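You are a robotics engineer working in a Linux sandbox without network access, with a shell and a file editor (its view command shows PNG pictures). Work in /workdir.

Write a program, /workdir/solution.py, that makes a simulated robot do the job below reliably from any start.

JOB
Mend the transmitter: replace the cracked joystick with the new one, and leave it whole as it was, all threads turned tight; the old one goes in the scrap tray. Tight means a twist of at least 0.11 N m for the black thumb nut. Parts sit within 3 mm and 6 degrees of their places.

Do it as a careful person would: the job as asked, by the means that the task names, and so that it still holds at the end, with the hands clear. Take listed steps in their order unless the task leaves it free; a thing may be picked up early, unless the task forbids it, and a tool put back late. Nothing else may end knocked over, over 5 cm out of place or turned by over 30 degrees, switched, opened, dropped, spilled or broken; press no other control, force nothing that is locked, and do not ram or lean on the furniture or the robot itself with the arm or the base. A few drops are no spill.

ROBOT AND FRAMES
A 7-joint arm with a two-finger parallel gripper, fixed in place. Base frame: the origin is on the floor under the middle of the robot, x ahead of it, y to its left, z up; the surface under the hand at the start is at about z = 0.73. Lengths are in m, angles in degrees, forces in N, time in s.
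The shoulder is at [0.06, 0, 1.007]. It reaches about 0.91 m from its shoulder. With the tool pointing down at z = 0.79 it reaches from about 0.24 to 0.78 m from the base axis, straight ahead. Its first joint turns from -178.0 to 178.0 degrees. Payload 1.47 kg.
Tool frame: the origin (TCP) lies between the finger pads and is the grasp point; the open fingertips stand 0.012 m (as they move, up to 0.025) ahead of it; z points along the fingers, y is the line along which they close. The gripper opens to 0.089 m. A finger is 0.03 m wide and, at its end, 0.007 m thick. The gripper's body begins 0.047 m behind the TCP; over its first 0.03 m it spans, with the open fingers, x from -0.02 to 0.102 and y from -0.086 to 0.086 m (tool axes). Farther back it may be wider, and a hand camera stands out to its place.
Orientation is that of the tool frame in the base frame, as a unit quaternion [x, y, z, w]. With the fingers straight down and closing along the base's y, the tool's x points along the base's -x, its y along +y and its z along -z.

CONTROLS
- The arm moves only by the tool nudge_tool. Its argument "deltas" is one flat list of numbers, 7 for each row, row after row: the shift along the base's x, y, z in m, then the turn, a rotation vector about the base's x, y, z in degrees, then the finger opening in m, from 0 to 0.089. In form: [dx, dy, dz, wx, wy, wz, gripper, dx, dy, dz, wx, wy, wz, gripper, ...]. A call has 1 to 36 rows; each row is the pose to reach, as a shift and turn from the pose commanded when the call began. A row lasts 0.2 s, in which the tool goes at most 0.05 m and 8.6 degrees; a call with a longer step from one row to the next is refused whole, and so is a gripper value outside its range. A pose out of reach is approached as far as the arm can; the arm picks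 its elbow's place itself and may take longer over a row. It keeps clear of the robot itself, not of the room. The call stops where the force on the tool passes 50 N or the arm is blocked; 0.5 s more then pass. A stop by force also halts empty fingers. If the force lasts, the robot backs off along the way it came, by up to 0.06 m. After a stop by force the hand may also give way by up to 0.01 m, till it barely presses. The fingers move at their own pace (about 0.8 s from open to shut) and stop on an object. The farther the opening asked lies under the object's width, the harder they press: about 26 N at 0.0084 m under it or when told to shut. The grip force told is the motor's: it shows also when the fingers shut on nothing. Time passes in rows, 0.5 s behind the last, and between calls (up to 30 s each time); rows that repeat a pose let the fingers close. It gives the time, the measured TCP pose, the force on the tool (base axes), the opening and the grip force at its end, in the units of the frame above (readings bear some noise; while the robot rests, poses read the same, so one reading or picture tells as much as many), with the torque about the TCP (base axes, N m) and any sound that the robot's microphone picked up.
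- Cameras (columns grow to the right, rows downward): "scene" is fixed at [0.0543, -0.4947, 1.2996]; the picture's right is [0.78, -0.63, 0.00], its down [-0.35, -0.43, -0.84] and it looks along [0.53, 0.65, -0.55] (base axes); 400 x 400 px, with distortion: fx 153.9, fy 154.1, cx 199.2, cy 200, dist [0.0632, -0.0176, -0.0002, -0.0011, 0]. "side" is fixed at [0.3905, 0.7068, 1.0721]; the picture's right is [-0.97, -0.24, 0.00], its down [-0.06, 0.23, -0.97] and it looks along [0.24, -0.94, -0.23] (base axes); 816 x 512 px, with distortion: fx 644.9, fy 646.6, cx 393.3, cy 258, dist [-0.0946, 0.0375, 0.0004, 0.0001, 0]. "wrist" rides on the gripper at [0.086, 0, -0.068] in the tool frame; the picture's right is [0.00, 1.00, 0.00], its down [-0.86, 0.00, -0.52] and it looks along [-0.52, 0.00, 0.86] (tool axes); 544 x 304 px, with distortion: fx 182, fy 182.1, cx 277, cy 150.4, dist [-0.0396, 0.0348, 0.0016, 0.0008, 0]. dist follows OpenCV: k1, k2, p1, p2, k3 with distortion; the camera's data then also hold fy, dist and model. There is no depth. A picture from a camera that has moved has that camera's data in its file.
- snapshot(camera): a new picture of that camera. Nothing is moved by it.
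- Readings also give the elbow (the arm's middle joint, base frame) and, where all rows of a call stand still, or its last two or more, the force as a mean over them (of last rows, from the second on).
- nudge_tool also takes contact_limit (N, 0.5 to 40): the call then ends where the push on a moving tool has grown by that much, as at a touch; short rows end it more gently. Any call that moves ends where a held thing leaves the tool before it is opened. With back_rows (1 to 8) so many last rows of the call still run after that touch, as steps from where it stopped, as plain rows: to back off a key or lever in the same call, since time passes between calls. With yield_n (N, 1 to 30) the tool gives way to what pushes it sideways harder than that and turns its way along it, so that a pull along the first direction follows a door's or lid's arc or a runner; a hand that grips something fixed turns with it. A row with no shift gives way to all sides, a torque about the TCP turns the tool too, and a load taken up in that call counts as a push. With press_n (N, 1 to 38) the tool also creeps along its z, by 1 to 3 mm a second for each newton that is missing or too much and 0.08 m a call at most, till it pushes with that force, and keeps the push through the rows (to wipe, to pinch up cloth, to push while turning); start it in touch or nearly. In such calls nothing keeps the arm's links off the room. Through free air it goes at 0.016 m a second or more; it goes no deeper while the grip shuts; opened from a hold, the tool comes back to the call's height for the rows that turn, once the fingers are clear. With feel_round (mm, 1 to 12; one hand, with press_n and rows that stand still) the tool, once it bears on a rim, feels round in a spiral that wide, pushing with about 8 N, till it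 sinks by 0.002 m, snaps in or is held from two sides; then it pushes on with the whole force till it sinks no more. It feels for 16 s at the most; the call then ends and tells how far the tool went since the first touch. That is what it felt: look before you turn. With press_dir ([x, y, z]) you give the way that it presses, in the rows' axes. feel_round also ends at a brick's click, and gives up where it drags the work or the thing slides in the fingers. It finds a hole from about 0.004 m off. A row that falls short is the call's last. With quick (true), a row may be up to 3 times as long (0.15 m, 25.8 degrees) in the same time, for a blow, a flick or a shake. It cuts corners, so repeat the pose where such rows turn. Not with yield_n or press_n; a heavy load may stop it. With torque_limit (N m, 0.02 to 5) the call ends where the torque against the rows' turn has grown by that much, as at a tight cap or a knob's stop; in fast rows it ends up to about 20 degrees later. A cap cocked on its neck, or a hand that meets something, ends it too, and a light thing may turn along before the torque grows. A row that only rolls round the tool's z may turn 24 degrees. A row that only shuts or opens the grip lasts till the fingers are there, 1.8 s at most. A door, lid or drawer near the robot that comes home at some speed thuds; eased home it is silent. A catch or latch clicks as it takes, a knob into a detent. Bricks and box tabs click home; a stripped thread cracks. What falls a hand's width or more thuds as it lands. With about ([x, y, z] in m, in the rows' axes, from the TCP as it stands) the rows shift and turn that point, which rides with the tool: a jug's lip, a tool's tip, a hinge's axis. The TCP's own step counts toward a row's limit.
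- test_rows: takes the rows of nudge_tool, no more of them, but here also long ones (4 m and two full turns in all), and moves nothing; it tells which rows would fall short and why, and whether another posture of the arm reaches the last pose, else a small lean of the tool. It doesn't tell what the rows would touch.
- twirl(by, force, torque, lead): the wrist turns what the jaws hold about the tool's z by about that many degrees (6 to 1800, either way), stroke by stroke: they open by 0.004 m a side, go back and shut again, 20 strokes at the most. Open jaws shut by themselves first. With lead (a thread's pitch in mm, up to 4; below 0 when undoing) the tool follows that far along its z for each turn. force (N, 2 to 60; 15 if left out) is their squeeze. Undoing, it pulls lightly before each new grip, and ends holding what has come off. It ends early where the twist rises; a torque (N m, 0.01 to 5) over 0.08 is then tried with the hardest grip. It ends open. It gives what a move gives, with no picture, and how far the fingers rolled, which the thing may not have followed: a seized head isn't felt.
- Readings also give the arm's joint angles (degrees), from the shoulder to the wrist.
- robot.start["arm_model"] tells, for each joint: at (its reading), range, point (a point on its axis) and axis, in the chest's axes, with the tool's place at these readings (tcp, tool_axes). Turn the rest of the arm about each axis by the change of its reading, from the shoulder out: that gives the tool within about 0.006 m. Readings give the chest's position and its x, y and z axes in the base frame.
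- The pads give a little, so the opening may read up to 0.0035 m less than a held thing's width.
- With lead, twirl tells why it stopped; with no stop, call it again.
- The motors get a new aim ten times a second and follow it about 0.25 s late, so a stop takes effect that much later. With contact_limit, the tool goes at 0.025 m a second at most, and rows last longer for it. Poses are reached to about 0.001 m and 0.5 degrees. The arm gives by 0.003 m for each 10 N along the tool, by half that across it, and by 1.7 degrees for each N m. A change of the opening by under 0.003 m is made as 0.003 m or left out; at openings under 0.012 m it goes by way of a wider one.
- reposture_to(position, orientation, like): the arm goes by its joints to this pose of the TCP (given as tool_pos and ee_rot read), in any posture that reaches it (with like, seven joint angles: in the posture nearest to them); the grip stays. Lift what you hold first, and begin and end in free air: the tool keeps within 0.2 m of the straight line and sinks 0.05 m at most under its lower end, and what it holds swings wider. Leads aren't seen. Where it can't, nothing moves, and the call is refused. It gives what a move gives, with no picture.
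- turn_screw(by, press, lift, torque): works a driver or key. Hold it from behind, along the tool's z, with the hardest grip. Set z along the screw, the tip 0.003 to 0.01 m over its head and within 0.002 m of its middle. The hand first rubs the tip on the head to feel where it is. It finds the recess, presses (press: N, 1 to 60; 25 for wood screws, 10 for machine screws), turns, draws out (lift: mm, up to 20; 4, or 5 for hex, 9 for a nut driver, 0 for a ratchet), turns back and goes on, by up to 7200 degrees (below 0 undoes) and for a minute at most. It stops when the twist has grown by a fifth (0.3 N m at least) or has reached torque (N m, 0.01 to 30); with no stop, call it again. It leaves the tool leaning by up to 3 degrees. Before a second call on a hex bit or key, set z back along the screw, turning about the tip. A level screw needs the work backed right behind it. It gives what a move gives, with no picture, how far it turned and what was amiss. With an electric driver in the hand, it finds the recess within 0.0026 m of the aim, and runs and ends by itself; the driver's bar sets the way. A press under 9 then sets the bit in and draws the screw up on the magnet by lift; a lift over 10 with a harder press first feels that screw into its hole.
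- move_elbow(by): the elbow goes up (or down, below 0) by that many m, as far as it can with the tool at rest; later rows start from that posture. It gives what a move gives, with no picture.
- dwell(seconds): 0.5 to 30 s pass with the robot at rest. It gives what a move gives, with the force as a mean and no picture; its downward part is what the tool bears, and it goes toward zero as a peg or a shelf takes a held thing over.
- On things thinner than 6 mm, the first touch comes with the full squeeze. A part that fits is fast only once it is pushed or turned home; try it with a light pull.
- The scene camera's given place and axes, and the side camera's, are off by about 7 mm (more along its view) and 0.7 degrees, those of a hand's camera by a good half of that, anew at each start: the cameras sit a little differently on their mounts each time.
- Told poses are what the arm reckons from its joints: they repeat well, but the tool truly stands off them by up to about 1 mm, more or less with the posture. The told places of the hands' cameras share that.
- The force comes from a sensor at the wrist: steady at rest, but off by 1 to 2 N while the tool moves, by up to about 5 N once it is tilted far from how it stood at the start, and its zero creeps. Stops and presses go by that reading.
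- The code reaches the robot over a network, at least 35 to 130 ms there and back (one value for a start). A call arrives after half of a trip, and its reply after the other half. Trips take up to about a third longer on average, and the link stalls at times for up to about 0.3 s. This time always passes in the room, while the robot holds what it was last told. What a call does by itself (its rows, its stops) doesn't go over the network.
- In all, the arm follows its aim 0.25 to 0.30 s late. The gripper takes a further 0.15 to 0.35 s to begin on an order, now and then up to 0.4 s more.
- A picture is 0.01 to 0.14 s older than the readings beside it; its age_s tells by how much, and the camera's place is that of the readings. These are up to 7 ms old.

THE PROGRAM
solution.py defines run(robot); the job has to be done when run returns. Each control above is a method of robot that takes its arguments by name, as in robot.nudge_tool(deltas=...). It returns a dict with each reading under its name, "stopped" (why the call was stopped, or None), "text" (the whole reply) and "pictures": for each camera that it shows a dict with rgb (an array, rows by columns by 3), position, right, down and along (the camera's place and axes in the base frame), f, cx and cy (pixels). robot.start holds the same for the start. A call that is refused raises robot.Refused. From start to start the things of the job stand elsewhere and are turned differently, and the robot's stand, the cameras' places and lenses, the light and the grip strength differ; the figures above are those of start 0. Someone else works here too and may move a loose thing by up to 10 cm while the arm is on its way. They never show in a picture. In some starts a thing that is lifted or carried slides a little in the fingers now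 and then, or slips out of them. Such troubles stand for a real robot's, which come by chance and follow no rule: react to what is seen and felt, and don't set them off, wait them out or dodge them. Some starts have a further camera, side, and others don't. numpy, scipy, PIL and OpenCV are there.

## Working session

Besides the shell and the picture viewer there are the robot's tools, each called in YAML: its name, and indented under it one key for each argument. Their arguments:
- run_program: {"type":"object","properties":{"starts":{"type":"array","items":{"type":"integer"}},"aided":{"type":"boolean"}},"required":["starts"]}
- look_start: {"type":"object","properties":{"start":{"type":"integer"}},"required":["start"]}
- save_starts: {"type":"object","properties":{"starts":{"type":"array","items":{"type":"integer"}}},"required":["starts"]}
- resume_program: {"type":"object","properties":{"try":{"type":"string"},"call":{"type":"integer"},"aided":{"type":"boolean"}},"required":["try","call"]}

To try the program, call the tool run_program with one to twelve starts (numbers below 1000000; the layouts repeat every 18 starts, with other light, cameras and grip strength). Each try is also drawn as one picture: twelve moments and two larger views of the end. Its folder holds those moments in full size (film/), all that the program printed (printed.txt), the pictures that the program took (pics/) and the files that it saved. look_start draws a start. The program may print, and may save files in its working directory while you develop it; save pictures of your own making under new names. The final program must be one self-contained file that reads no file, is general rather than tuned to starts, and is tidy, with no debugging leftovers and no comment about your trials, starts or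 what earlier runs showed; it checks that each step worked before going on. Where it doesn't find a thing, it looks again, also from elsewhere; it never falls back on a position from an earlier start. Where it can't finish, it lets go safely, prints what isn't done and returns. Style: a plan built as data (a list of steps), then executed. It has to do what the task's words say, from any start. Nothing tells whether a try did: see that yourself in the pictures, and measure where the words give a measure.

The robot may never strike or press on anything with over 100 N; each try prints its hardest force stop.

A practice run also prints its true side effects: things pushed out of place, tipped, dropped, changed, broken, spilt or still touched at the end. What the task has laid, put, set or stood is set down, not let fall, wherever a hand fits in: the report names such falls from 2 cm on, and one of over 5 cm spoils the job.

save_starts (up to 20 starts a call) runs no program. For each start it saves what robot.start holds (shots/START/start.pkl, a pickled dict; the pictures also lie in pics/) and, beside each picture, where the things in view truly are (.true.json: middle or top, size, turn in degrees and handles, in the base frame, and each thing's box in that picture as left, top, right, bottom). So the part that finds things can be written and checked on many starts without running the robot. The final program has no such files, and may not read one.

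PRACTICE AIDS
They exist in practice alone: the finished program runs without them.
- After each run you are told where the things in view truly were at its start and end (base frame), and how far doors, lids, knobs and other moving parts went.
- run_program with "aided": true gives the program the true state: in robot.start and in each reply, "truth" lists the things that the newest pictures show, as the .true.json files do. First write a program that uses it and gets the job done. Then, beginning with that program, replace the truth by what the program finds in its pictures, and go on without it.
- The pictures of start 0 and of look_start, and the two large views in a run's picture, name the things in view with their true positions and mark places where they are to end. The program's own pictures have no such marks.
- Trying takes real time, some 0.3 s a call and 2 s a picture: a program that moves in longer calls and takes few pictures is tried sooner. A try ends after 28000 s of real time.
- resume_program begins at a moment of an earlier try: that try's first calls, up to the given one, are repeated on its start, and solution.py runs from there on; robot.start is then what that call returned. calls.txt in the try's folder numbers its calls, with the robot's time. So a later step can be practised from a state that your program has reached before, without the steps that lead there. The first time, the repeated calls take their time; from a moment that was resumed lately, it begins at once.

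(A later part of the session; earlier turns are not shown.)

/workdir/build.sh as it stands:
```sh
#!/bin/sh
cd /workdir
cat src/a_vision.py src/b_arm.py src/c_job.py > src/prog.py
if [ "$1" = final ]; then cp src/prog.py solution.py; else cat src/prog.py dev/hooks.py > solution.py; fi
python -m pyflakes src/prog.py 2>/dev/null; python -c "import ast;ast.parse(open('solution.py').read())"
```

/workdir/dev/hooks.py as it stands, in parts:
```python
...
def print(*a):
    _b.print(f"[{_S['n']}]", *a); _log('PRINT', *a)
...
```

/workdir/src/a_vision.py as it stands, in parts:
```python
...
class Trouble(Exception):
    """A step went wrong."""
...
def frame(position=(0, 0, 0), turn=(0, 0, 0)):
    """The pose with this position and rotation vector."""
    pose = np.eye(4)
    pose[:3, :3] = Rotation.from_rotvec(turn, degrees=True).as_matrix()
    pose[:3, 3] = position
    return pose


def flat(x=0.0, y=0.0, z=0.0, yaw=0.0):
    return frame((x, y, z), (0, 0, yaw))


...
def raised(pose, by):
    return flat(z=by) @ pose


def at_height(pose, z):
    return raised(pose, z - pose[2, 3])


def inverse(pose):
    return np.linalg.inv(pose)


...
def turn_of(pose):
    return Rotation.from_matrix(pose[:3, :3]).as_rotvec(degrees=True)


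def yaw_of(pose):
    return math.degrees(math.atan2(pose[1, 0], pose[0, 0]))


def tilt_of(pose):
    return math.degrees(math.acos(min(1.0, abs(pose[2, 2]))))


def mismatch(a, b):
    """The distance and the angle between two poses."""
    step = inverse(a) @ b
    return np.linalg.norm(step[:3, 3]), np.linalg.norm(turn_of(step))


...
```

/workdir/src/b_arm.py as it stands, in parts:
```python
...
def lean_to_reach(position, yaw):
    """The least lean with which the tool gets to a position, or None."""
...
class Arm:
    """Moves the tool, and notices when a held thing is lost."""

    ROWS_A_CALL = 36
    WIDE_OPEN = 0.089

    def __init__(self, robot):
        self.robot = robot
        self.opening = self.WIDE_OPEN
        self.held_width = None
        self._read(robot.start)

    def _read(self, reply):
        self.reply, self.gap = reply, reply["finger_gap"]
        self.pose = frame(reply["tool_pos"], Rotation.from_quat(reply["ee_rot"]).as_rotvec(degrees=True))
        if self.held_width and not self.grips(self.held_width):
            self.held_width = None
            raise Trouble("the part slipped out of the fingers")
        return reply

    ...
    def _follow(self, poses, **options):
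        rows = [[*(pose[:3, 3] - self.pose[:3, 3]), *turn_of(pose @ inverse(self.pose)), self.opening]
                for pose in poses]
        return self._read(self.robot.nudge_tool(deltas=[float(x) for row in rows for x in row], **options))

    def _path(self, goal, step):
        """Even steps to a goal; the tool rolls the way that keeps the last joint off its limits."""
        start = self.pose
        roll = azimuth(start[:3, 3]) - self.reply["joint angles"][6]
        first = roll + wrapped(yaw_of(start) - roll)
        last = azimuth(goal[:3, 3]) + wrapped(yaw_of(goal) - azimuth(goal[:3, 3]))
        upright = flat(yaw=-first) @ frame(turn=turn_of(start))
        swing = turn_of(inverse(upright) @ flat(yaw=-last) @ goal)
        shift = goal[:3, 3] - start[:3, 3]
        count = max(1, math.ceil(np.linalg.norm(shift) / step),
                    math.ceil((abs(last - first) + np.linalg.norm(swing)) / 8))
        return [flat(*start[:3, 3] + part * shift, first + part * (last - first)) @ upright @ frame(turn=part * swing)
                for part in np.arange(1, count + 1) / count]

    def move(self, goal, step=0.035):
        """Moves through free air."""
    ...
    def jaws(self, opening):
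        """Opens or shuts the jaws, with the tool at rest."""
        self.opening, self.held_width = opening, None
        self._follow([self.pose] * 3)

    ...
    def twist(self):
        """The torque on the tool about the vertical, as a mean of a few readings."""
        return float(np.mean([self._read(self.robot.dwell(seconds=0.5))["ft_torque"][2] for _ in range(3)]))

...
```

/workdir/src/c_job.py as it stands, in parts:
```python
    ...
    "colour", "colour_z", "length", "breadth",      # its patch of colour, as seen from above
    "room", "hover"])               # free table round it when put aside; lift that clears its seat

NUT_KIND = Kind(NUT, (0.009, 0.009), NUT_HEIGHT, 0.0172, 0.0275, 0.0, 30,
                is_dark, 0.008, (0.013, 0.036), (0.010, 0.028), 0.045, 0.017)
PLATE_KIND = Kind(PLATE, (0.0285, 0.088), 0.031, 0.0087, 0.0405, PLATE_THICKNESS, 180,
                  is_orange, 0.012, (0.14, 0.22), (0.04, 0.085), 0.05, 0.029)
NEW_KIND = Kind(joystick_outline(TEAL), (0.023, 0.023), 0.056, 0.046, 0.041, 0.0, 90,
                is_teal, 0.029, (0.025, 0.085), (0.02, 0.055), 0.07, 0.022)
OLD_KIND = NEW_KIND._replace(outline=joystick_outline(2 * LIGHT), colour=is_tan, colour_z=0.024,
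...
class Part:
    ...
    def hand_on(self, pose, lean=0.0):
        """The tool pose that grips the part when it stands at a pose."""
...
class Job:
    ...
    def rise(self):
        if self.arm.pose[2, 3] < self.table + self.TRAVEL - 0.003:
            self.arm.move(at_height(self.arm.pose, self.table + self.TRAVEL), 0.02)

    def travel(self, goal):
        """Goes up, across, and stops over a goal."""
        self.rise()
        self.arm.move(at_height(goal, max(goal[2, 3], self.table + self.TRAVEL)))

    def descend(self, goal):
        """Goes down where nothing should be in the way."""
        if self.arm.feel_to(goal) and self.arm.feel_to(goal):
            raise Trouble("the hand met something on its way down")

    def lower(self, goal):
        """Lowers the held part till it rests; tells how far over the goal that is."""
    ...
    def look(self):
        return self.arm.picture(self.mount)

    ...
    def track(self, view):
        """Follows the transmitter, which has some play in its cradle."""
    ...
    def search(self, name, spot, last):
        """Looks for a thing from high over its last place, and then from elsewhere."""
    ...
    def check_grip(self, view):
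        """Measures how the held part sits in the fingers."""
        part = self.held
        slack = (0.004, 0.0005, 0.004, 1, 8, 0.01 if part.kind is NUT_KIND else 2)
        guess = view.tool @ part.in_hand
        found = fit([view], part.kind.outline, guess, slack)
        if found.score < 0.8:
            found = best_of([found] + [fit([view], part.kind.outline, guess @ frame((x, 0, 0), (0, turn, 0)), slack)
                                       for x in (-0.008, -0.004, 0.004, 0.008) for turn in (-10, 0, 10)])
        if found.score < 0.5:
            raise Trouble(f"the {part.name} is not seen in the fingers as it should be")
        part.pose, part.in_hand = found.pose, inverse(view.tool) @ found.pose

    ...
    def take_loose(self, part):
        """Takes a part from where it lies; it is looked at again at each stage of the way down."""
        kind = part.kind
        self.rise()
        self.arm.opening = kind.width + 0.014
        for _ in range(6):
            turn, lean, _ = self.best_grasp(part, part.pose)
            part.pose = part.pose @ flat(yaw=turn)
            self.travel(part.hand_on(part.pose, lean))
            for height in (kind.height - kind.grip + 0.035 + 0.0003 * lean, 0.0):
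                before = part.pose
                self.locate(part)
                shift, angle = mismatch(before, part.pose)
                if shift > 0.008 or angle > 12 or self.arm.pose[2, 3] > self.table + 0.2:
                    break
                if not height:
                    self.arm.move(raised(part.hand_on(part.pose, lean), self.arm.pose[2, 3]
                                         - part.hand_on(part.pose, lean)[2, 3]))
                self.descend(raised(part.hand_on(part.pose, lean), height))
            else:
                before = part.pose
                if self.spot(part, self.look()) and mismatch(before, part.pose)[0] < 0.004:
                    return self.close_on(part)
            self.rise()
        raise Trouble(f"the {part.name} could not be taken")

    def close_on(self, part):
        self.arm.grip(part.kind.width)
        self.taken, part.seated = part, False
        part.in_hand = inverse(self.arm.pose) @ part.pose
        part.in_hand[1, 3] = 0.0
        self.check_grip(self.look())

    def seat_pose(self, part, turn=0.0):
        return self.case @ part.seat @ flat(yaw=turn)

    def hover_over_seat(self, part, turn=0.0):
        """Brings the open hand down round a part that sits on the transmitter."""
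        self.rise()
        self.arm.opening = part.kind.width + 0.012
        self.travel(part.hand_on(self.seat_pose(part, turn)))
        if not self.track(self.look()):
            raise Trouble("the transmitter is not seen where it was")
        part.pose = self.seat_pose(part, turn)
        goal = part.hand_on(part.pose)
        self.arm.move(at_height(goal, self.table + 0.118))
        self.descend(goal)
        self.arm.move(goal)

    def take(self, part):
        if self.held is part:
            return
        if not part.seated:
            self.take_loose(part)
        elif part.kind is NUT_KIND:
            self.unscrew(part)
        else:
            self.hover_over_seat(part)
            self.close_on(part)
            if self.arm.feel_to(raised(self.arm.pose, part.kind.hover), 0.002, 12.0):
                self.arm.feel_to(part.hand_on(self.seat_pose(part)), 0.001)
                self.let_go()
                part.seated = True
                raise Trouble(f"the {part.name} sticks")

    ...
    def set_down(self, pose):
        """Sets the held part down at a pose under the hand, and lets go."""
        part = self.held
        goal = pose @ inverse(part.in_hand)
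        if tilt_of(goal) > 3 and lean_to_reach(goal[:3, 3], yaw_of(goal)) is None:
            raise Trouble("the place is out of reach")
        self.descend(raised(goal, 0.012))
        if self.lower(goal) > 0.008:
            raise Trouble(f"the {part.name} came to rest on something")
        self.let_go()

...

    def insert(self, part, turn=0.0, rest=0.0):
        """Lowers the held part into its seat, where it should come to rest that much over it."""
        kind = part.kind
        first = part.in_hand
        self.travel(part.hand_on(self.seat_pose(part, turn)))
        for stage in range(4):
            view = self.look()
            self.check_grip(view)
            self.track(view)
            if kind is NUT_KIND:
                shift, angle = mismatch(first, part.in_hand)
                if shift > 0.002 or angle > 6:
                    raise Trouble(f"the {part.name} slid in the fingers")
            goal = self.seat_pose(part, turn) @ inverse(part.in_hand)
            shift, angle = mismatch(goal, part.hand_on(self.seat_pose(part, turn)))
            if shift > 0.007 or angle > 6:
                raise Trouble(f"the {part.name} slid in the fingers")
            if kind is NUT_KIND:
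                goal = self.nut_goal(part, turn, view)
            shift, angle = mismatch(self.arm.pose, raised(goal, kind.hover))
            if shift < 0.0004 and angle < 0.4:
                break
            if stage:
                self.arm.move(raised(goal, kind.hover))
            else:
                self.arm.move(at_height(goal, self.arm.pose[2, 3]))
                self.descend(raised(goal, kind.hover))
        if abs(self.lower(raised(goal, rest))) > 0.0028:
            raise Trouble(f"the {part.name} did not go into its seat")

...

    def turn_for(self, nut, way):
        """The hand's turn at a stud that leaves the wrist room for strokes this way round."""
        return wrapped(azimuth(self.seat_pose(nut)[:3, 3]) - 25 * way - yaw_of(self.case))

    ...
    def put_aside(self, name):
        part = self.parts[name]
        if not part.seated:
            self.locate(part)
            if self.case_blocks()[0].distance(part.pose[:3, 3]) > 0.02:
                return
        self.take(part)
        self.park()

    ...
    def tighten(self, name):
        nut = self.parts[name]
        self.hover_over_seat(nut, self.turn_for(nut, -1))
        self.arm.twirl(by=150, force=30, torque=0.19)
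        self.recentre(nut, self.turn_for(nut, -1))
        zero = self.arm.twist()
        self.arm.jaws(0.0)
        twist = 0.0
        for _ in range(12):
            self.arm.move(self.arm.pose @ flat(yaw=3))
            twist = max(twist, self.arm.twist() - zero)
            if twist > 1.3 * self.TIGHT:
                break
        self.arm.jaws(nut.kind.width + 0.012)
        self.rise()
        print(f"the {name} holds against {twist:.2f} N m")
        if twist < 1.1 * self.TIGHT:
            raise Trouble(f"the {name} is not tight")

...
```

```bash
cd /workdir && python - <<'E'
def sub(s,a,b,n=1):
    assert s.count(a)>=1,a
    return s.replace(a,b)
s=open('src/b_arm.py').read()
s=sub(s,'''    """Moves the tool, and notices when a held thing is lost."""
''','''    """Moves the tool, and notices when a held thing is lost.

    Rows count from the commanded pose, about which the measured pose scatters; aim follows the
    commanded pose, as the mean of what the readings since the last stop tell of it.
    """
''')
s=sub(s,'''    def _read(self, reply):
        self.reply, self.gap = reply, reply["finger_gap"]
        self.pose = frame(reply["tool_pos"], Rotation.from_quat(reply["ee_rot"]).as_rotvec(degrees=True))
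''','''    def _read(self, reply, aim=None):
        self.reply, self.gap = reply, reply["finger_gap"]
        self.pose = frame(reply["tool_pos"], Rotation.from_quat(reply["ee_rot"]).as_rotvec(degrees=True))
        if aim is None or reply["stopped"] or np.any(np.greater(mismatch(aim, self.pose), (0.0025, 1.5))):
            self.aim, self.readings = self.pose, 1
        else:
            self.readings = min(self.readings + 1, 5)
            error = inverse(aim) @ self.pose
            self.aim = aim @ frame(error[:3, 3] / self.readings, turn_of(error) / self.readings)
''')
s=sub(s,'''        rows = [[*(pose[:3, 3] - self.pose[:3, 3]), *turn_of(pose @ inverse(self.pose)), self.opening]
                for pose in poses]
        return self._read(self.robot.nudge_tool(deltas=[float(x) for row in rows for x in row], **options))
''','''        rows = [[*(pose[:3, 3] - self.aim[:3, 3]), *turn_of(pose @ inverse(self.aim)), self.opening]
                for pose in poses]
        deltas = [float(x) for row in rows for x in row]
        return self._read(self.robot.nudge_tool(deltas=deltas, **options), poses[-1])
''')
s=sub(s,"        start = self.pose\n","        start = self.aim\n")
s=sub(s,"self._follow([self.pose] * 3)","self._follow([self.aim] * 3)")
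s=sub(s,'''self._read(self.robot.dwell(seconds=0.5))["ft_torque"][2]''','''self.robot.dwell(seconds=0.5)["ft_torque"][2]''')
open('src/b_arm.py','w').write(s)

s=open('src/c_job.py').read()
s=sub(s,"self.arm.move(at_height(self.arm.pose, self.table + self.TRAVEL), 0.02)","self.arm.move(at_height(self.arm.aim, self.table + self.TRAVEL), 0.02)")
s=sub(s,'''        slack = (0.004, 0.0005, 0.004, 1, 8, 0.01 if part.kind is NUT_KIND else 2)
''','''        slack = part.kind.play
''')
s=sub(s,'''    "room", "hover"])               # free table round it when put aside; lift that clears its seat
''','''    "room", "hover",                # free table round it when put aside; lift that clears its seat
    "play"])                        # the shifts and turns in the jaws that a picture can tell apart
''')
s=sub(s,"0.045, 0.017)","0.045, 0.017,\n                (0.004, 0.0005, 1e-5, 0.01, 0.01, 0.01))")
s=sub(s,"0.05, 0.029)","0.05, 0.029,\n                  (0.004, 0.0005, 0.004, 1, 8, 2))")
s=sub(s,"0.07, 0.022)","0.07, 0.022,\n                (0.004, 0.0005, 0.004, 1, 8, 2))")
a=s.index("                if not height:\n"); b=s.index("                self.descend(raised(part.hand_on(part.pose, lean), height))")
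s=s[:a]+s[b:]
s=sub(s,"        self.descend(goal)\n        self.arm.move(goal)\n","        self.descend(goal)\n")
s=sub(s,"raised(self.arm.pose,","raised(self.arm.aim,")
s=sub(s,'''        if tilt_of(goal) > 3 and lean_to_reach(goal[:3, 3], yaw_of(goal)) is None:
            raise Trouble("the place is out of reach")
''','')
a=s.index("    def insert("); b=s.index("    def turn_for(")
s=s[:a]+'''    def seating_goal(self, part, turn, first):
        """Looks, and gives the tool pose that puts the held part in its seat."""
        view = self.look()
        self.check_grip(view)
        self.track(view)
        seat = self.seat_pose(part, turn)
        goal = seat @ inverse(part.in_hand)
        shift, angle = mismatch(goal, part.hand_on(seat))
        if shift > 0.007 or angle > 6 or part.kind is NUT_KIND and mismatch(first, part.in_hand)[0] > 0.0009:
            raise Trouble(f"the {part.name} slid in the fingers")
        return goal

    def insert(self, part, turn=0.0, rest=0.0):
        """Lowers the held part into its seat, where it should come to rest that much over it."""
        first, hover = part.in_hand, part.kind.hover
        self.travel(self.seat_pose(part, turn) @ inverse(first))
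        self.descend(raised(self.seating_goal(part, turn, first), hover))
        for _ in range(4):
            goal = self.seating_goal(part, turn, first)
            self.arm.move(raised(goal, hover - 0.002))
            if abs(self.lower(raised(goal, rest))) < 0.0028:
                return
            self.arm.move(raised(goal, hover), 0.005)
        raise Trouble(f"the {part.name} does not go into its seat")

'''+s[b:]
s=sub(s,'''        part = self.parts[name]
        self.take(part)
        if tilt_of''','''        part = self.parts[name]
        self.travel(part.hand_on(self.seat_pose(part)))
        self.track(self.look())
        self.take(part)
        if tilt_of''')
s=sub(s,"self.arm.move(self.arm.pose @ flat(yaw=3))","self.arm.move(self.arm.aim @ flat(yaw=3))")
s=sub(s,"        part.in_hand[1, 3] = 0.0\n","""        if part.kind is NUT_KIND:
            part.in_hand = inverse(part.hand_on(np.eye(4))) if tilt_of(self.arm.pose) < 1.5 else part.in_hand
        part.in_hand[1, 3] = 0.0
""")
open('src/c_job.py','w').write(s)
E
./build.sh
cat > v/sum.py <<'E'
import sys,re,glob
for d in sorted(glob.glob('/workdir/runs/%s_start*'%sys.argv[1]),key=lambda x:int(x.split('start')[-1])):
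    L=open(d+'/log.txt').read().split('\n')
    print('##',d.split('/')[-1],[l[4:70] for l in L if 'mount (' in l][-1:])
    print('  lower',[l.split()[1] for l in L if l.startswith('    lower')],'h',[l.split("'")[1] for l in L if 'height_of' in l])
    print('  twirl',[re.search(r'\] (-?[\d.]+) (STOP.{0,14})?',l[l.index(' j ['):]).group(0)[2:].replace('STOP it has come','off').replace('STOP the twist at','T').replace('.0 ','') for l in L if ' twirl ' in l])
    J=[eval(l[l.index(' j [')+3:l.index(']',l.index(' j ['))+1]) for l in L if ' j [' in l]
    print('  max|j3|',max(abs(j[2]) for j in J),'min j6',min(j[5] for j in J),'min j4',min(j[3] for j in J),'max j4',max(j[3] for j in J),'sounds',[l.split()[0]+l[l.rindex(']')+1:][-70:] for l in L if 'sound' in l or 'heard' in l][:5])
E
```

```text
(no output)
```

run_program:
  starts: [0,2,9]
  aided: true

```text
start 0: the program ran to its end; ended at 1634 s after 710 calls; force stops 0; side effects: none; picture: runs/014_start0/film.png
truly, at the start (base frame, m): new joystick middle [0.68, 0.195, 0.758], turned 114.0 degrees; joystick middle [0.622, -0.048, 0.782], turned -90.0 degrees; orange face plate middle [0.622, -0.01, 0.785], turned -90.0 degrees; black thumb nut middle [0.622, 0.065, 0.789], turned -90.0 degrees; black thumb nut middle [0.622, -0.085, 0.789], turned -90.0 degrees; cracked joystick middle [0.622, 0.028, 0.782], turned -90.0 degrees; scrap tray inside top [0.585, -0.265, 0.733], turned -95.0 degrees; scrap tray middle [0.585, -0.265, 0.742], turned -95.0 degrees; grey transmitter middle [0.616, -0.01, 0.765], turned -90.0 degrees
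truly, at the end (base frame, m): new joystick middle [0.623, 0.028, 0.782], turned 180.0 degrees; joystick middle [0.621, -0.047, 0.782], turned -91.0 degrees; orange face plate middle [0.622, -0.01, 0.785], turned -91.0 degrees; black thumb nut middle [0.623, 0.065, 0.789], turned 95.0 degrees; black thumb nut middle [0.621, -0.085, 0.789], turned 84.0 degrees; cracked joystick middle [0.582, -0.264, 0.761], turned 174.0 degrees; scrap tray inside top [0.585, -0.265, 0.733], turned -95.0 degrees; grey transmitter middle [0.616, -0.01, 0.765], turned -91.0 degrees; transmitter leaflet middle [0.851, -0.013, 0.863], turned -90.0 degrees; scrap tray middle [0.585, -0.265, 0.742], turned -95.0 degrees
[257] the left nut holds against 0.08 N m
[257] trouble: the left nut is not tight
[318] the left nut holds against 0.10 N m
[318] trouble: the left nut is not tight
[379] the left nut holds against 0.10 N m
[379] trouble: the left nut is not tight
[440] the left nut holds against 0.11 N m
[440] trouble: the left nut is not tight
[466] the left nut holds against 0.16 N m
[526] the right nut holds against 0.06 N m
[526] trouble: the right nut is not tight
[587] the right nut holds against 0.04 N m
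[587] trouble: the right nut is not tight
[648] the right nut holds against 0.12 N m
[648] trouble: the right nut is not tight
[709] the right nut holds against 0.13 N m
[710] done: the transmitter is mended

start 2: the program ran to its end; ended at 685 s after 211 calls; force stops 0; side effects: none; picture: runs/014_start2/film.png
truly, at the start (base frame, m): new joystick middle [0.765, -0.304, 0.758], turned -97.0 degrees; joystick middle [0.583, -0.439, 0.782], turned -135.0 degrees; orange face plate middle [0.609, -0.412, 0.785], turned -135.0 degrees; black thumb nut middle [0.662, -0.359, 0.789], turned -135.0 degrees; black thumb nut middle [0.556, -0.465, 0.789], turned -135.0 degrees; cracked joystick middle [0.636, -0.385, 0.782], turned -135.0 degrees; scrap tray inside top [0.353, -0.549, 0.733], turned -145.0 degrees; grey transmitter middle [0.605, -0.407, 0.765], turned -135.0 degrees; scrap tray middle [0.353, -0.549, 0.742], turned -145.0 degrees
truly, at the end (base frame, m): new joystick middle [0.636, -0.385, 0.782], turned 135.0 degrees; joystick middle [0.583, -0.439, 0.782], turned -135.0 degrees; orange face plate middle [0.61, -0.412, 0.785], turned -135.0 degrees; black thumb nut middle [0.567, -0.283, 0.736], turned 104.0 degrees; black thumb nut middle [0.465, -0.348, 0.738], turned 136.0 degrees; cracked joystick middle [0.352, -0.546, 0.761], turned 125.0 degrees; scrap tray inside top [0.353, -0.549, 0.733], turned -145.0 degrees
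[44] trouble: the part slipped out of the fingers
[189] trouble: the left nut is nowhere to be seen
[207] trouble: the left nut is out of reach
[208] trouble: the left nut is out of reach
[209] trouble: the left nut is out of reach
[210] trouble: the left nut is out of reach
[211] not done: screw the left nut on; screw the right nut on; tighten the left nut; tighten the right nut; take the hand away

start 9: the program ran to its end; ended at 1530 s after 659 calls; force stops 0; side effects: none; picture: runs/014_start9/film.png
truly, at the start (base frame, m): new joystick middle [0.513, -0.289, 0.758], turned 171.0 degrees; joystick middle [0.441, -0.509, 0.782], turned -135.0 degrees; orange face plate middle [0.468, -0.482, 0.785], turned -135.0 degrees; black thumb nut middle [0.521, -0.429, 0.789], turned -135.0 degrees; black thumb nut middle [0.415, -0.535, 0.789], turned -135.0 degrees; cracked joystick middle [0.495, -0.455, 0.782], turned -135.0 degrees; scrap tray inside top [0.25, -0.704, 0.733], turned -135.0 degrees; grey transmitter middle [0.464, -0.478, 0.765], turned -135.0 degrees
truly, at the end (base frame, m): new joystick middle [0.495, -0.456, 0.782], turned -136.0 degrees; joystick middle [0.441, -0.508, 0.782], turned -136.0 degrees; orange face plate middle [0.468, -0.482, 0.785], turned -136.0 degrees; black thumb nut middle [0.522, -0.43, 0.789], turned 28.0 degrees; black thumb nut middle [0.414, -0.535, 0.789], turned 33.0 degrees; cracked joystick middle [0.234, -0.687, 0.761], turned 134.0 degrees; scrap tray inside top [0.25, -0.704, 0.733], turned -135.0 degrees; grey transmitter middle [0.464, -0.478, 0.765], turned -136.0 degrees; transmitter leaflet middle [0.561, -0.712, 0.863], turned -140.0 degrees
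[255] the left nut holds against 0.09 N m
[255] trouble: the left nut is not tight
[316] the left nut holds against 0.05 N m
[316] trouble: the left nut is not tight
[378] the left nut holds against 0.14 N m
[438] the right nut holds against 0.06 N m
[438] trouble: the right nut is not tight
[499] the right nut holds against 0.10 N m
[499] trouble: the right nut is not tight
[560] the right nut holds against 0.09 N m
[560] trouble: the right nut is not tight
[621] the right nut holds against 0.12 N m
[621] trouble: the right nut is not tight
[658] the right nut holds against 0.15 N m
[659] done: the transmitter is mended
```

```bash
cd /workdir && python v/sum.py 014
```

```text
## 014_start0 ['table 0.7303 mount (-0.3 2.7 -4.9 | -0.2 -0.5 0.1) (621.9 -10.1 77']
  lower ['1.0', '1.2', '0.4', '-0.3', '-0.2', '-0.2', '-0.8', '-0.3'] h ['-1.2', '-1.3']
  twirl ['-900', '-900', '-390off o', '-900', '-900', '-390off o', '900', '900', '351T ', '900', '900', '351T ', '57T ', '36T ', '74T ', '150', '150', '21T ', '57T ', '74T ', '150']
  max|j3| 37 min j6 22 min j4 75 max j4 159 sounds []
## 014_start2 ['table 0.7305 mount (-4.8 1.6 -3.3 | -0.1 0.2 -0.1) (609.0 -412.1 7']
  lower ['-3.9', '4.2', '-1.0', '0.4', '0.5', '0.3'] h []
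  twirl ['-900', '-900', '-370off o', '-900', '-900', '-370off o']
  max|j3| 131 min j6 26 min j4 40 max j4 145 sounds ['44g left the tool; the commanded pose is now the measured on heard: thud']
## 014_start9 ['table 0.7301 mount (2.1 -3.4 -3.9 | 0.1 -0.0 0.3) (467.9 -482.1 77']
  lower ['-0.5', '0.8', '0.2', '-0.6', '-0.0', '-0.0', '-0.8', '-0.6'] h ['-0.5', '-0.5']
  twirl ['-900', '-900', '-380off o', '-900', '-900', '-380off o', '900', '900', '354T ', '900', '900', '344T ', '59T ', '1T ', '21T ', '21T ', '59T ', '112T ', '1T ', '1T ']
  max|j3| 41 min j6 27 min j4 55 max j4 143 sounds []
```

```bash
cd /workdir && ls && cat build.sh && wc -l src/*.py dev/*.py && cat src/a_vision.py
```

```text
a.png
b.png
build.sh
c.png
crop.py
dev
lst.py
pics
runs
shots
solution.py
src
start0
v
#!/bin/sh
cd /workdir
cat src/a_vision.py src/b_arm.py src/c_job.py > src/prog.py
if [ "$1" = final ]; then cp src/prog.py solution.py; else cat src/prog.py dev/hooks.py > solution.py; fi
python -m pyflakes src/prog.py 2>/dev/null; python -c "import ast;ast.parse(open('solution.py').read())"
   349 src/a_vision.py
   184 src/b_arm.py
   638 src/c_job.py
  1171 src/prog.py
    24 dev/e1.py
    41 dev/e10.py
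    23 dev/e2.py
    14 dev/e3.py
    57 dev/e4.py
    32 dev/e5.py
    24 dev/e6.py
     8 dev/e7.py
    14 dev/e8.py
     6 dev/e9.py
    69 dev/hooks.py
    61 dev/lib.py
    15 dev/mont.py
  2730 total
"""Mend a transmitter: swap its cracked joystick for the new one.

All things are found with the wrist camera, by fitting their outlines to the edges in its
pictures. Poses are 4 x 4 matrices in the base frame; lengths are in m, angles in degrees.
"""
import math
from collections import namedtuple

import cv2
import numpy as np
from scipy.spatial.transform import Rotation

# ---------------------------------------------------------------- dimensions

TABLE_GUESS = 0.73          # refined by touch
SHOULDER = np.array([0.06, 0.0, 1.007])
WRIST_TO_TCP = 0.247
WRIST_REACH = 0.705         # from the shoulder, with the elbow still bent a little
CAMERA_AT = (0.0865, 0.0, -0.0678)
CAMERA_PITCH = 31.16

# The transmitter's frame lies on its top face, midway between the studs; x runs to the antenna
# and y to the left stud. The frame of a loose part lies in the middle of its underside, and the
# jaws take the part along its y.
CASE_HEIGHT = 0.040
STUD_Y, STUD_HEIGHT = 0.075, 0.024
POCKET_Y, POCKET_DEPTH = 0.038, 0.016
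PLATE_THICKNESS = 0.013
NUT_HEIGHT = 0.013
THREAD_PITCH = 0.8          # mm
LEFT, RIGHT = 1, -1


class Trouble(Exception):
    """A step went wrong."""


# ---------------------------------------------------------------- poses

def frame(position=(0, 0, 0), turn=(0, 0, 0)):
    """The pose with this position and rotation vector."""
    pose = np.eye(4)
    pose[:3, :3] = Rotation.from_rotvec(turn, degrees=True).as_matrix()
    pose[:3, 3] = position
    return pose


def flat(x=0.0, y=0.0, z=0.0, yaw=0.0):
    return frame((x, y, z), (0, 0, yaw))


def pointing_down(position, yaw, lean=0.0):
    """A tool pose with the camera's side toward yaw, and the fingers swung that way by lean."""
    return frame(position, (0, 0, yaw)) @ frame(turn=(180, 0, 0)) @ frame(turn=(0, lean, 0))


def raised(pose, by):
    return flat(z=by) @ pose


def at_height(pose, z):
    return raised(pose, z - pose[2, 3])


def inverse(pose):
    return np.linalg.inv(pose)


def carried(pose, points):
    return np.asarray(points) @ pose[:3, :3].T + pose[:3, 3]


def turn_of(pose):
    return Rotation.from_matrix(pose[:3, :3]).as_rotvec(degrees=True)


def yaw_of(pose):
    return math.degrees(math.atan2(pose[1, 0], pose[0, 0]))


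def tilt_of(pose):
    return math.degrees(math.acos(min(1.0, abs(pose[2, 2]))))


def mismatch(a, b):
    """The distance and the angle between two poses."""
    step = inverse(a) @ b
    return np.linalg.norm(step[:3, 3]), np.linalg.norm(turn_of(step))


def wrapped(angle, period=360.0):
    return (angle + period / 2) % period - period / 2


def heading(angle):
    return np.array([math.cos(math.radians(angle)), math.sin(math.radians(angle)), 0.0])


def azimuth(point):
    return math.degrees(math.atan2(point[1] - SHOULDER[1], point[0] - SHOULDER[0]))


def fingertip(gap):
    """How far the fingertips stand ahead of the TCP; they swing on links as the jaws open."""
    return math.sqrt(0.055 ** 2 - (gap / 2 - 0.0089) ** 2) - 0.030


# ---------------------------------------------------------------- outlines

# Colour weights that fall across an edge, from its inside to its outside.
LIGHT = np.array([1.0, 1.0, 1.0]) / 3
ORANGE = np.array([1.0, 0.0, -1.0])
TEAL = np.array([-1.0, 1.0, 0.0])
RED = np.array([1.0, -1.0, 0.0])
# Where an edge shows: on the side toward the camera, on the side away from it, or all round.
NEAR, FAR, ROUND = 1, -1, 0

Outline = namedtuple("Outline", "points normals tangents colours sides")


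def loop(centre, half, radius, colour, side=ROUND, step=0.003):
    """Samples along a level rectangle with rounded corners."""
    core, rows = np.array(half) - radius, []
    for quarter in range(4):
        normal, along = heading(90 * quarter)[:2], heading(90 * quarter + 90)[:2]
        count = int(2 * core[1 - quarter % 2] / step)
        for i in range(count):
            rows.append([*(normal + along * (2 * i + 1 - count) / count) * core, *normal])
        count = math.ceil(radius * math.pi / 2 / step)
        for i in range(count):
            rows.append([*(normal + along) * core, *heading(90 * (quarter + (i + 0.5) / count))[:2]])
    rows, level = np.array(rows), np.zeros(len(rows))
    normals = np.c_[rows[:, 2:], level]
    points = np.c_[rows[:, :2], level] + radius * normals + centre
    return Outline(points, normals, np.cross([0, 0, 1], normals),
                   np.tile(colour, (len(rows), 1)), level + side)


def circle(centre, radius, colour, side=ROUND, step=0.003):
    return loop(centre, (radius, radius), radius, colour, side, step)


def joined(*outlines):
    return Outline(*(np.concatenate(column) for column in zip(*outlines)))


CASE = joined(
    loop((-0.0568, 0, 0), (0.0187, 0.0376), 0, -LIGHT),
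    loop((-0.0568, 0, 0.0006), (0.0147, 0.0332), 0, LIGHT),
    *(loop((x, y, 0), (0.00435, 0.0098), 0.00435, -LIGHT)
      for x in (-0.0478, -0.0628) for y in (-0.05985, 0.05985)),
    loop((-0.0219, 0, -0.00115), (0.0677, 0.09265), 0.0167, LIGHT, FAR, 0.005))
PLATE_FACE = joined(
    loop((0, 0, 0.0121), (0.0284, 0.0879), 0.0088, ORANGE, FAR),
    *(circle((0, y, 0.0129), 0.0192, -ORANGE) for y in (-POCKET_Y, POCKET_Y)))
CASE_AND_PLATE = joined(CASE, PLATE_FACE)
PLATE = joined(
    PLATE_FACE, *(circle((0, y, 0.0129), 0.0023, -ORANGE, step=0.0012) for y in (-STUD_Y, STUD_Y)))
NUT = joined(
    circle((0, 0, 0.0127), 0.00833, -LIGHT, FAR, 0.0015),
    circle((0, 0, NUT_HEIGHT), 0.00238, -3 * LIGHT, step=0.001))
TRAY = joined(
    loop((0, 0, 0.024), (0.055, 0.065), 0, RED, FAR, 0.005),
    loop((0, 0, 0), (0.055, 0.065), 0, RED, NEAR, 0.005))


def joystick_outline(colour):
    return joined(
        circle((0, 0, 0.0288), 0.0130, -colour, step=0.002),
        circle((0, 0, 0.0288), 0.0186, colour, step=0.003),
        circle((0, 0, 0.0556), 0.0045, colour, FAR, 0.0015),
        *(circle((x, y, 0.0264), 0.0021, LIGHT, step=0.0012)
          for x in (-0.0184, 0.0184) for y in (-0.0184, 0.0184)))


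# ---------------------------------------------------------------- pictures

Fit = namedtuple("Fit", "pose score mount")

CAMERA_IN_TOOL = frame(CAMERA_AT, (0, -CAMERA_PITCH, 0)) @ flat(yaw=90)


class View:
    """A picture of the wrist camera; mount is the camera's offset from its told place."""

    def __init__(self, picture, gap, mount):
        self.rgb = np.asarray(picture["rgb"], np.float32)
        self.told = np.eye(4)
        axes = np.array([picture["right"], picture["down"], picture["along"]]).T
        self.told[:3, :3] = Rotation.from_matrix(axes).as_matrix()
        self.told[:3, 3] = picture["position"]
        self.tool = self.told @ inverse(CAMERA_IN_TOOL)
        self.mount = mount
        self.focal = np.array([picture["f"], picture.get("fy", picture["f"])])
        self.centre = np.array([picture["cx"], picture["cy"]])
        self.distortion = picture.get("dist", (0, 0, 0, 0, 0))
        self.clear = np.zeros(self.rgb.shape[:2], np.uint8)
        self.clear[3:-3, 3:-3] = 1
        self._hide_hand(gap)

    def project(self, points, mount=None):
        """The pixels of points; those behind or far beside the camera come out off the picture."""
        local = carried(inverse(self.told @ (self.mount if mount is None else mount)), points)
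        depth = np.maximum(local[..., 2], 1e-3)
        x, y = (np.clip(local[..., i] / depth, -3, 3) for i in (0, 1))
        k1, k2, p1, p2, k3 = self.distortion
        r2 = x * x + y * y
        gain = 1 + r2 * (k1 + r2 * (k2 + r2 * k3))
        bent = np.stack([x * gain + 2 * p1 * x * y + p2 * (r2 + 2 * x * x),
                         y * gain + 2 * p2 * x * y + p1 * (r2 + 2 * y * y)], -1)
        return np.where(local[..., 2:] > 1e-3, bent * self.focal + self.centre, -1e3)

    def _hide_hand(self, gap):
        inner, tip = gap / 2, fingertip(gap) + 0.0005
        pad = [(inner, tip), (inner + 0.008, tip), (inner, tip - 0.04), (inner + 0.012, tip - 0.04)]
        links = [(inner, tip - 0.045), (inner + 0.018, tip - 0.036), (0.056, -0.047), (0.01, -0.05)]
        palm = [(0, -0.046), (0.07, -0.046), (0, -0.055), (0.07, -0.055)]
        for side in (-1, 1):
            for section, front in ((pad, 0.0155), (links, 0.0155), (palm, 0.022)):
                self.hide(carried(self.tool, [(x, side * y, z) for y, z in section for x in (-0.0155, front)]))

    def hide(self, corners):
        """Leaves out of account what lies behind the body with these corners."""
        cv2.fillConvexPoly(self.clear, cv2.convexHull(self.project(corners).round().astype(np.int32)), 0)

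    @staticmethod
    def _sample(image, pixels, how):
        grid = np.clip(pixels, -1e3, 1e4).astype(np.float32).reshape(len(pixels), -1, 2)
        return cv2.remap(image, grid, None, how).reshape(pixels.shape[:-1] + image.shape[2:])

    def colours(self, points):
        """The colours at points, and which of the points are in sight."""
        pixels = self.project(points)
        return (self._sample(self.rgb, pixels, cv2.INTER_LINEAR),
                self._sample(self.clear, pixels, cv2.INTER_NEAREST) > 0)

    def edges(self, outline, pose, mount, reach):
        """Seeks each sample's edge within reach pixels.

        Gives the samples in sight, their edges' pixels and normals, and which edges are real.
        """
        points, normals = carried(pose, outline.points), outline.normals @ pose[:3, :3].T
        pixels = self.project(points, mount)
        facing = np.sum(normals * (self.told[:3, 3] - points), 1)
        seen = (outline.sides * facing >= 0) & (self._sample(self.clear, pixels, cv2.INTER_NEAREST) > 0)
        if not seen.any():
            return outline.points[seen], pixels[seen], pixels[seen], seen[seen]
        points, normals, pixels = points[seen], normals[seen], pixels[seen]
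        along = self.project(points + 1e-4 * outline.tangents[seen] @ pose[:3, :3].T, mount) - pixels
        along /= np.linalg.norm(along, axis=1, keepdims=True) + 1e-12
        across = along[:, ::-1] * (-1, 1)
        outward = self.project(points + 1e-4 * normals, mount) - pixels
        across *= np.sign(np.sum(across * outward, 1, keepdims=True))

        steps = np.arange(-reach - 2, reach + 2.1, 0.5)
        middle = pixels[:, None] + steps[:, None] * across[:, None]
        strip = sum(self._sample(self.rgb, middle + k * along[:, None], cv2.INTER_CUBIC)
                    for k in (-0.8, 0, 0.8)) / 3
        value = np.einsum("ijk,ik->ij", strip, outline.colours[seen])
        fall = value[:, :-3] + 0.5 * (value[:, 1:-2] - value[:, 2:-1]) - value[:, 3:]
        steps = steps[1:-2] + 0.25
        peaks = (fall[:, 1:-1] >= fall[:, :-2]) & (fall[:, 1:-1] > fall[:, 2:]) & (fall[:, 1:-1] > 12)
        merit = peaks * fall[:, 1:-1] * np.exp(-0.5 * (steps[1:-1] / reach) ** 2)
        best, row = np.argmax(merit, 1), np.arange(len(merit))
        before, peak, after = (fall[row, best + k] for k in range(3))
        offset = steps[best + 1] + 0.25 * (before - after) / np.minimum(before - 2 * peak + after, -1e-6)
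        return outline.points[seen], pixels + offset[:, None] * across, across, peaks[row, best]


def fit(views, outline, guess, slack, reaches=(5, 3, 2, 2), mount_slack=None):
    """Fits an outline's pose, and with mount_slack the camera's mount too.

    slack holds the likely errors of the guess: shifts along its axes, then turns about them.
    The score is the share of the samples in sight that lie on an edge.
    """
    scale = np.array([*slack, *(mount_slack or ())], float)

    def unpack(x):
        x, mount = x * scale, views[0].mount
        return guess @ frame(x[:3], x[3:6]), mount @ frame(x[6:9], x[9:]) if mount_slack else mount

    def errors(x, found):
        pose, mount = unpack(x)
        return np.concatenate([np.sum((view.project(carried(pose, points), mount) - pixels) * across, 1)[real]
                               for view, (points, pixels, across, real) in zip(views, found)])

    x = np.zeros(len(scale))
    for reach in reaches:
        found = [view.edges(outline, *unpack(x), reach) for view in views]
        in_sight = sum(len(points) for points, *_ in found)
        if in_sight < 0.2 * len(outline.points):
            return Fit(guess, 0.0, views[0].mount)
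        for _ in range(3):
            error = errors(x, found)
            slopes = np.stack([errors(x + step, found) - error for step in 1e-3 * np.eye(len(x))], 1) / 1e-3
            weight = 1 / (1 + (error / (0.1 * reach ** 2)) ** 2) / (0.25 * reach) ** 2
            x -= np.linalg.solve(slopes.T @ (slopes * weight[:, None]) + np.eye(len(x)),
                                 slopes.T @ (error * weight) + x)
    pose, mount = unpack(x)
    return Fit(pose, np.sum(np.abs(errors(x, found)) < 0.8) / in_sight, mount)


def best_of(fits):
    return max(fits, key=lambda found: found.score, default=Fit(None, 0.0, None))


# ---------------------------------------------------------------- blobs of colour

def hue_mask(low, high, saturation):
    def mask(rgb):
        hsv = cv2.cvtColor(rgb / 255, cv2.COLOR_RGB2HSV)
        return ((hsv[..., 0] - low) % 360 < (high - low) % 360) & (hsv[..., 1] > saturation) & (hsv[..., 2] > 0.12)
    return mask


is_orange = hue_mask(9, 36, 0.55)
is_red = hue_mask(335, 9, 0.4)
is_teal = hue_mask(155, 192, 0.5)
is_tan = hue_mask(12, 60, 0.15)


def is_dark(rgb):
    """Small patches that are much darker than what lies round them."""
    grey = cv2.blur(rgb.mean(-1), (3, 3))
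    return grey < 0.62 * cv2.morphologyEx(grey, cv2.MORPH_CLOSE, np.ones((45, 45), np.uint8))


def grid_of(pose, half, cell):
    """Points that cover a rectangle round a pose."""
    x, y = np.meshgrid(*(np.arange(-size, size + cell / 2, cell) for size in half))
    return carried(pose, np.stack([x, y, 0 * x], -1))


def blobs(view, mask_of, z, length, width):
    """The patches of a colour at height z whose length and width lie in these ranges.

    Each is given as a pose with y along its length.
    """
    drop = view.told[2, 3] - z
    cell = drop / 250
    points = grid_of(flat(*view.told[:2, 3], z), (1.5 * drop, 1.5 * drop), cell)
    rgb, seen = view.colours(points)
    mask = cv2.morphologyEx((mask_of(rgb) & seen).astype(np.uint8), cv2.MORPH_CLOSE, np.ones((3, 3), np.uint8))
    poses = []
    for contour in cv2.findContours(mask, cv2.RETR_EXTERNAL, cv2.CHAIN_APPROX_SIMPLE)[0]:
        centre, size, angle = cv2.minAreaRect(contour)
        if length[0] < max(size) * cell < length[1] and width[0] < min(size) * cell < width[1]:
            poses.append(flat(*points[0, 0, :2] + cell * np.array(centre), z, angle + 90 * (size[0] > size[1])))
    return poses
```

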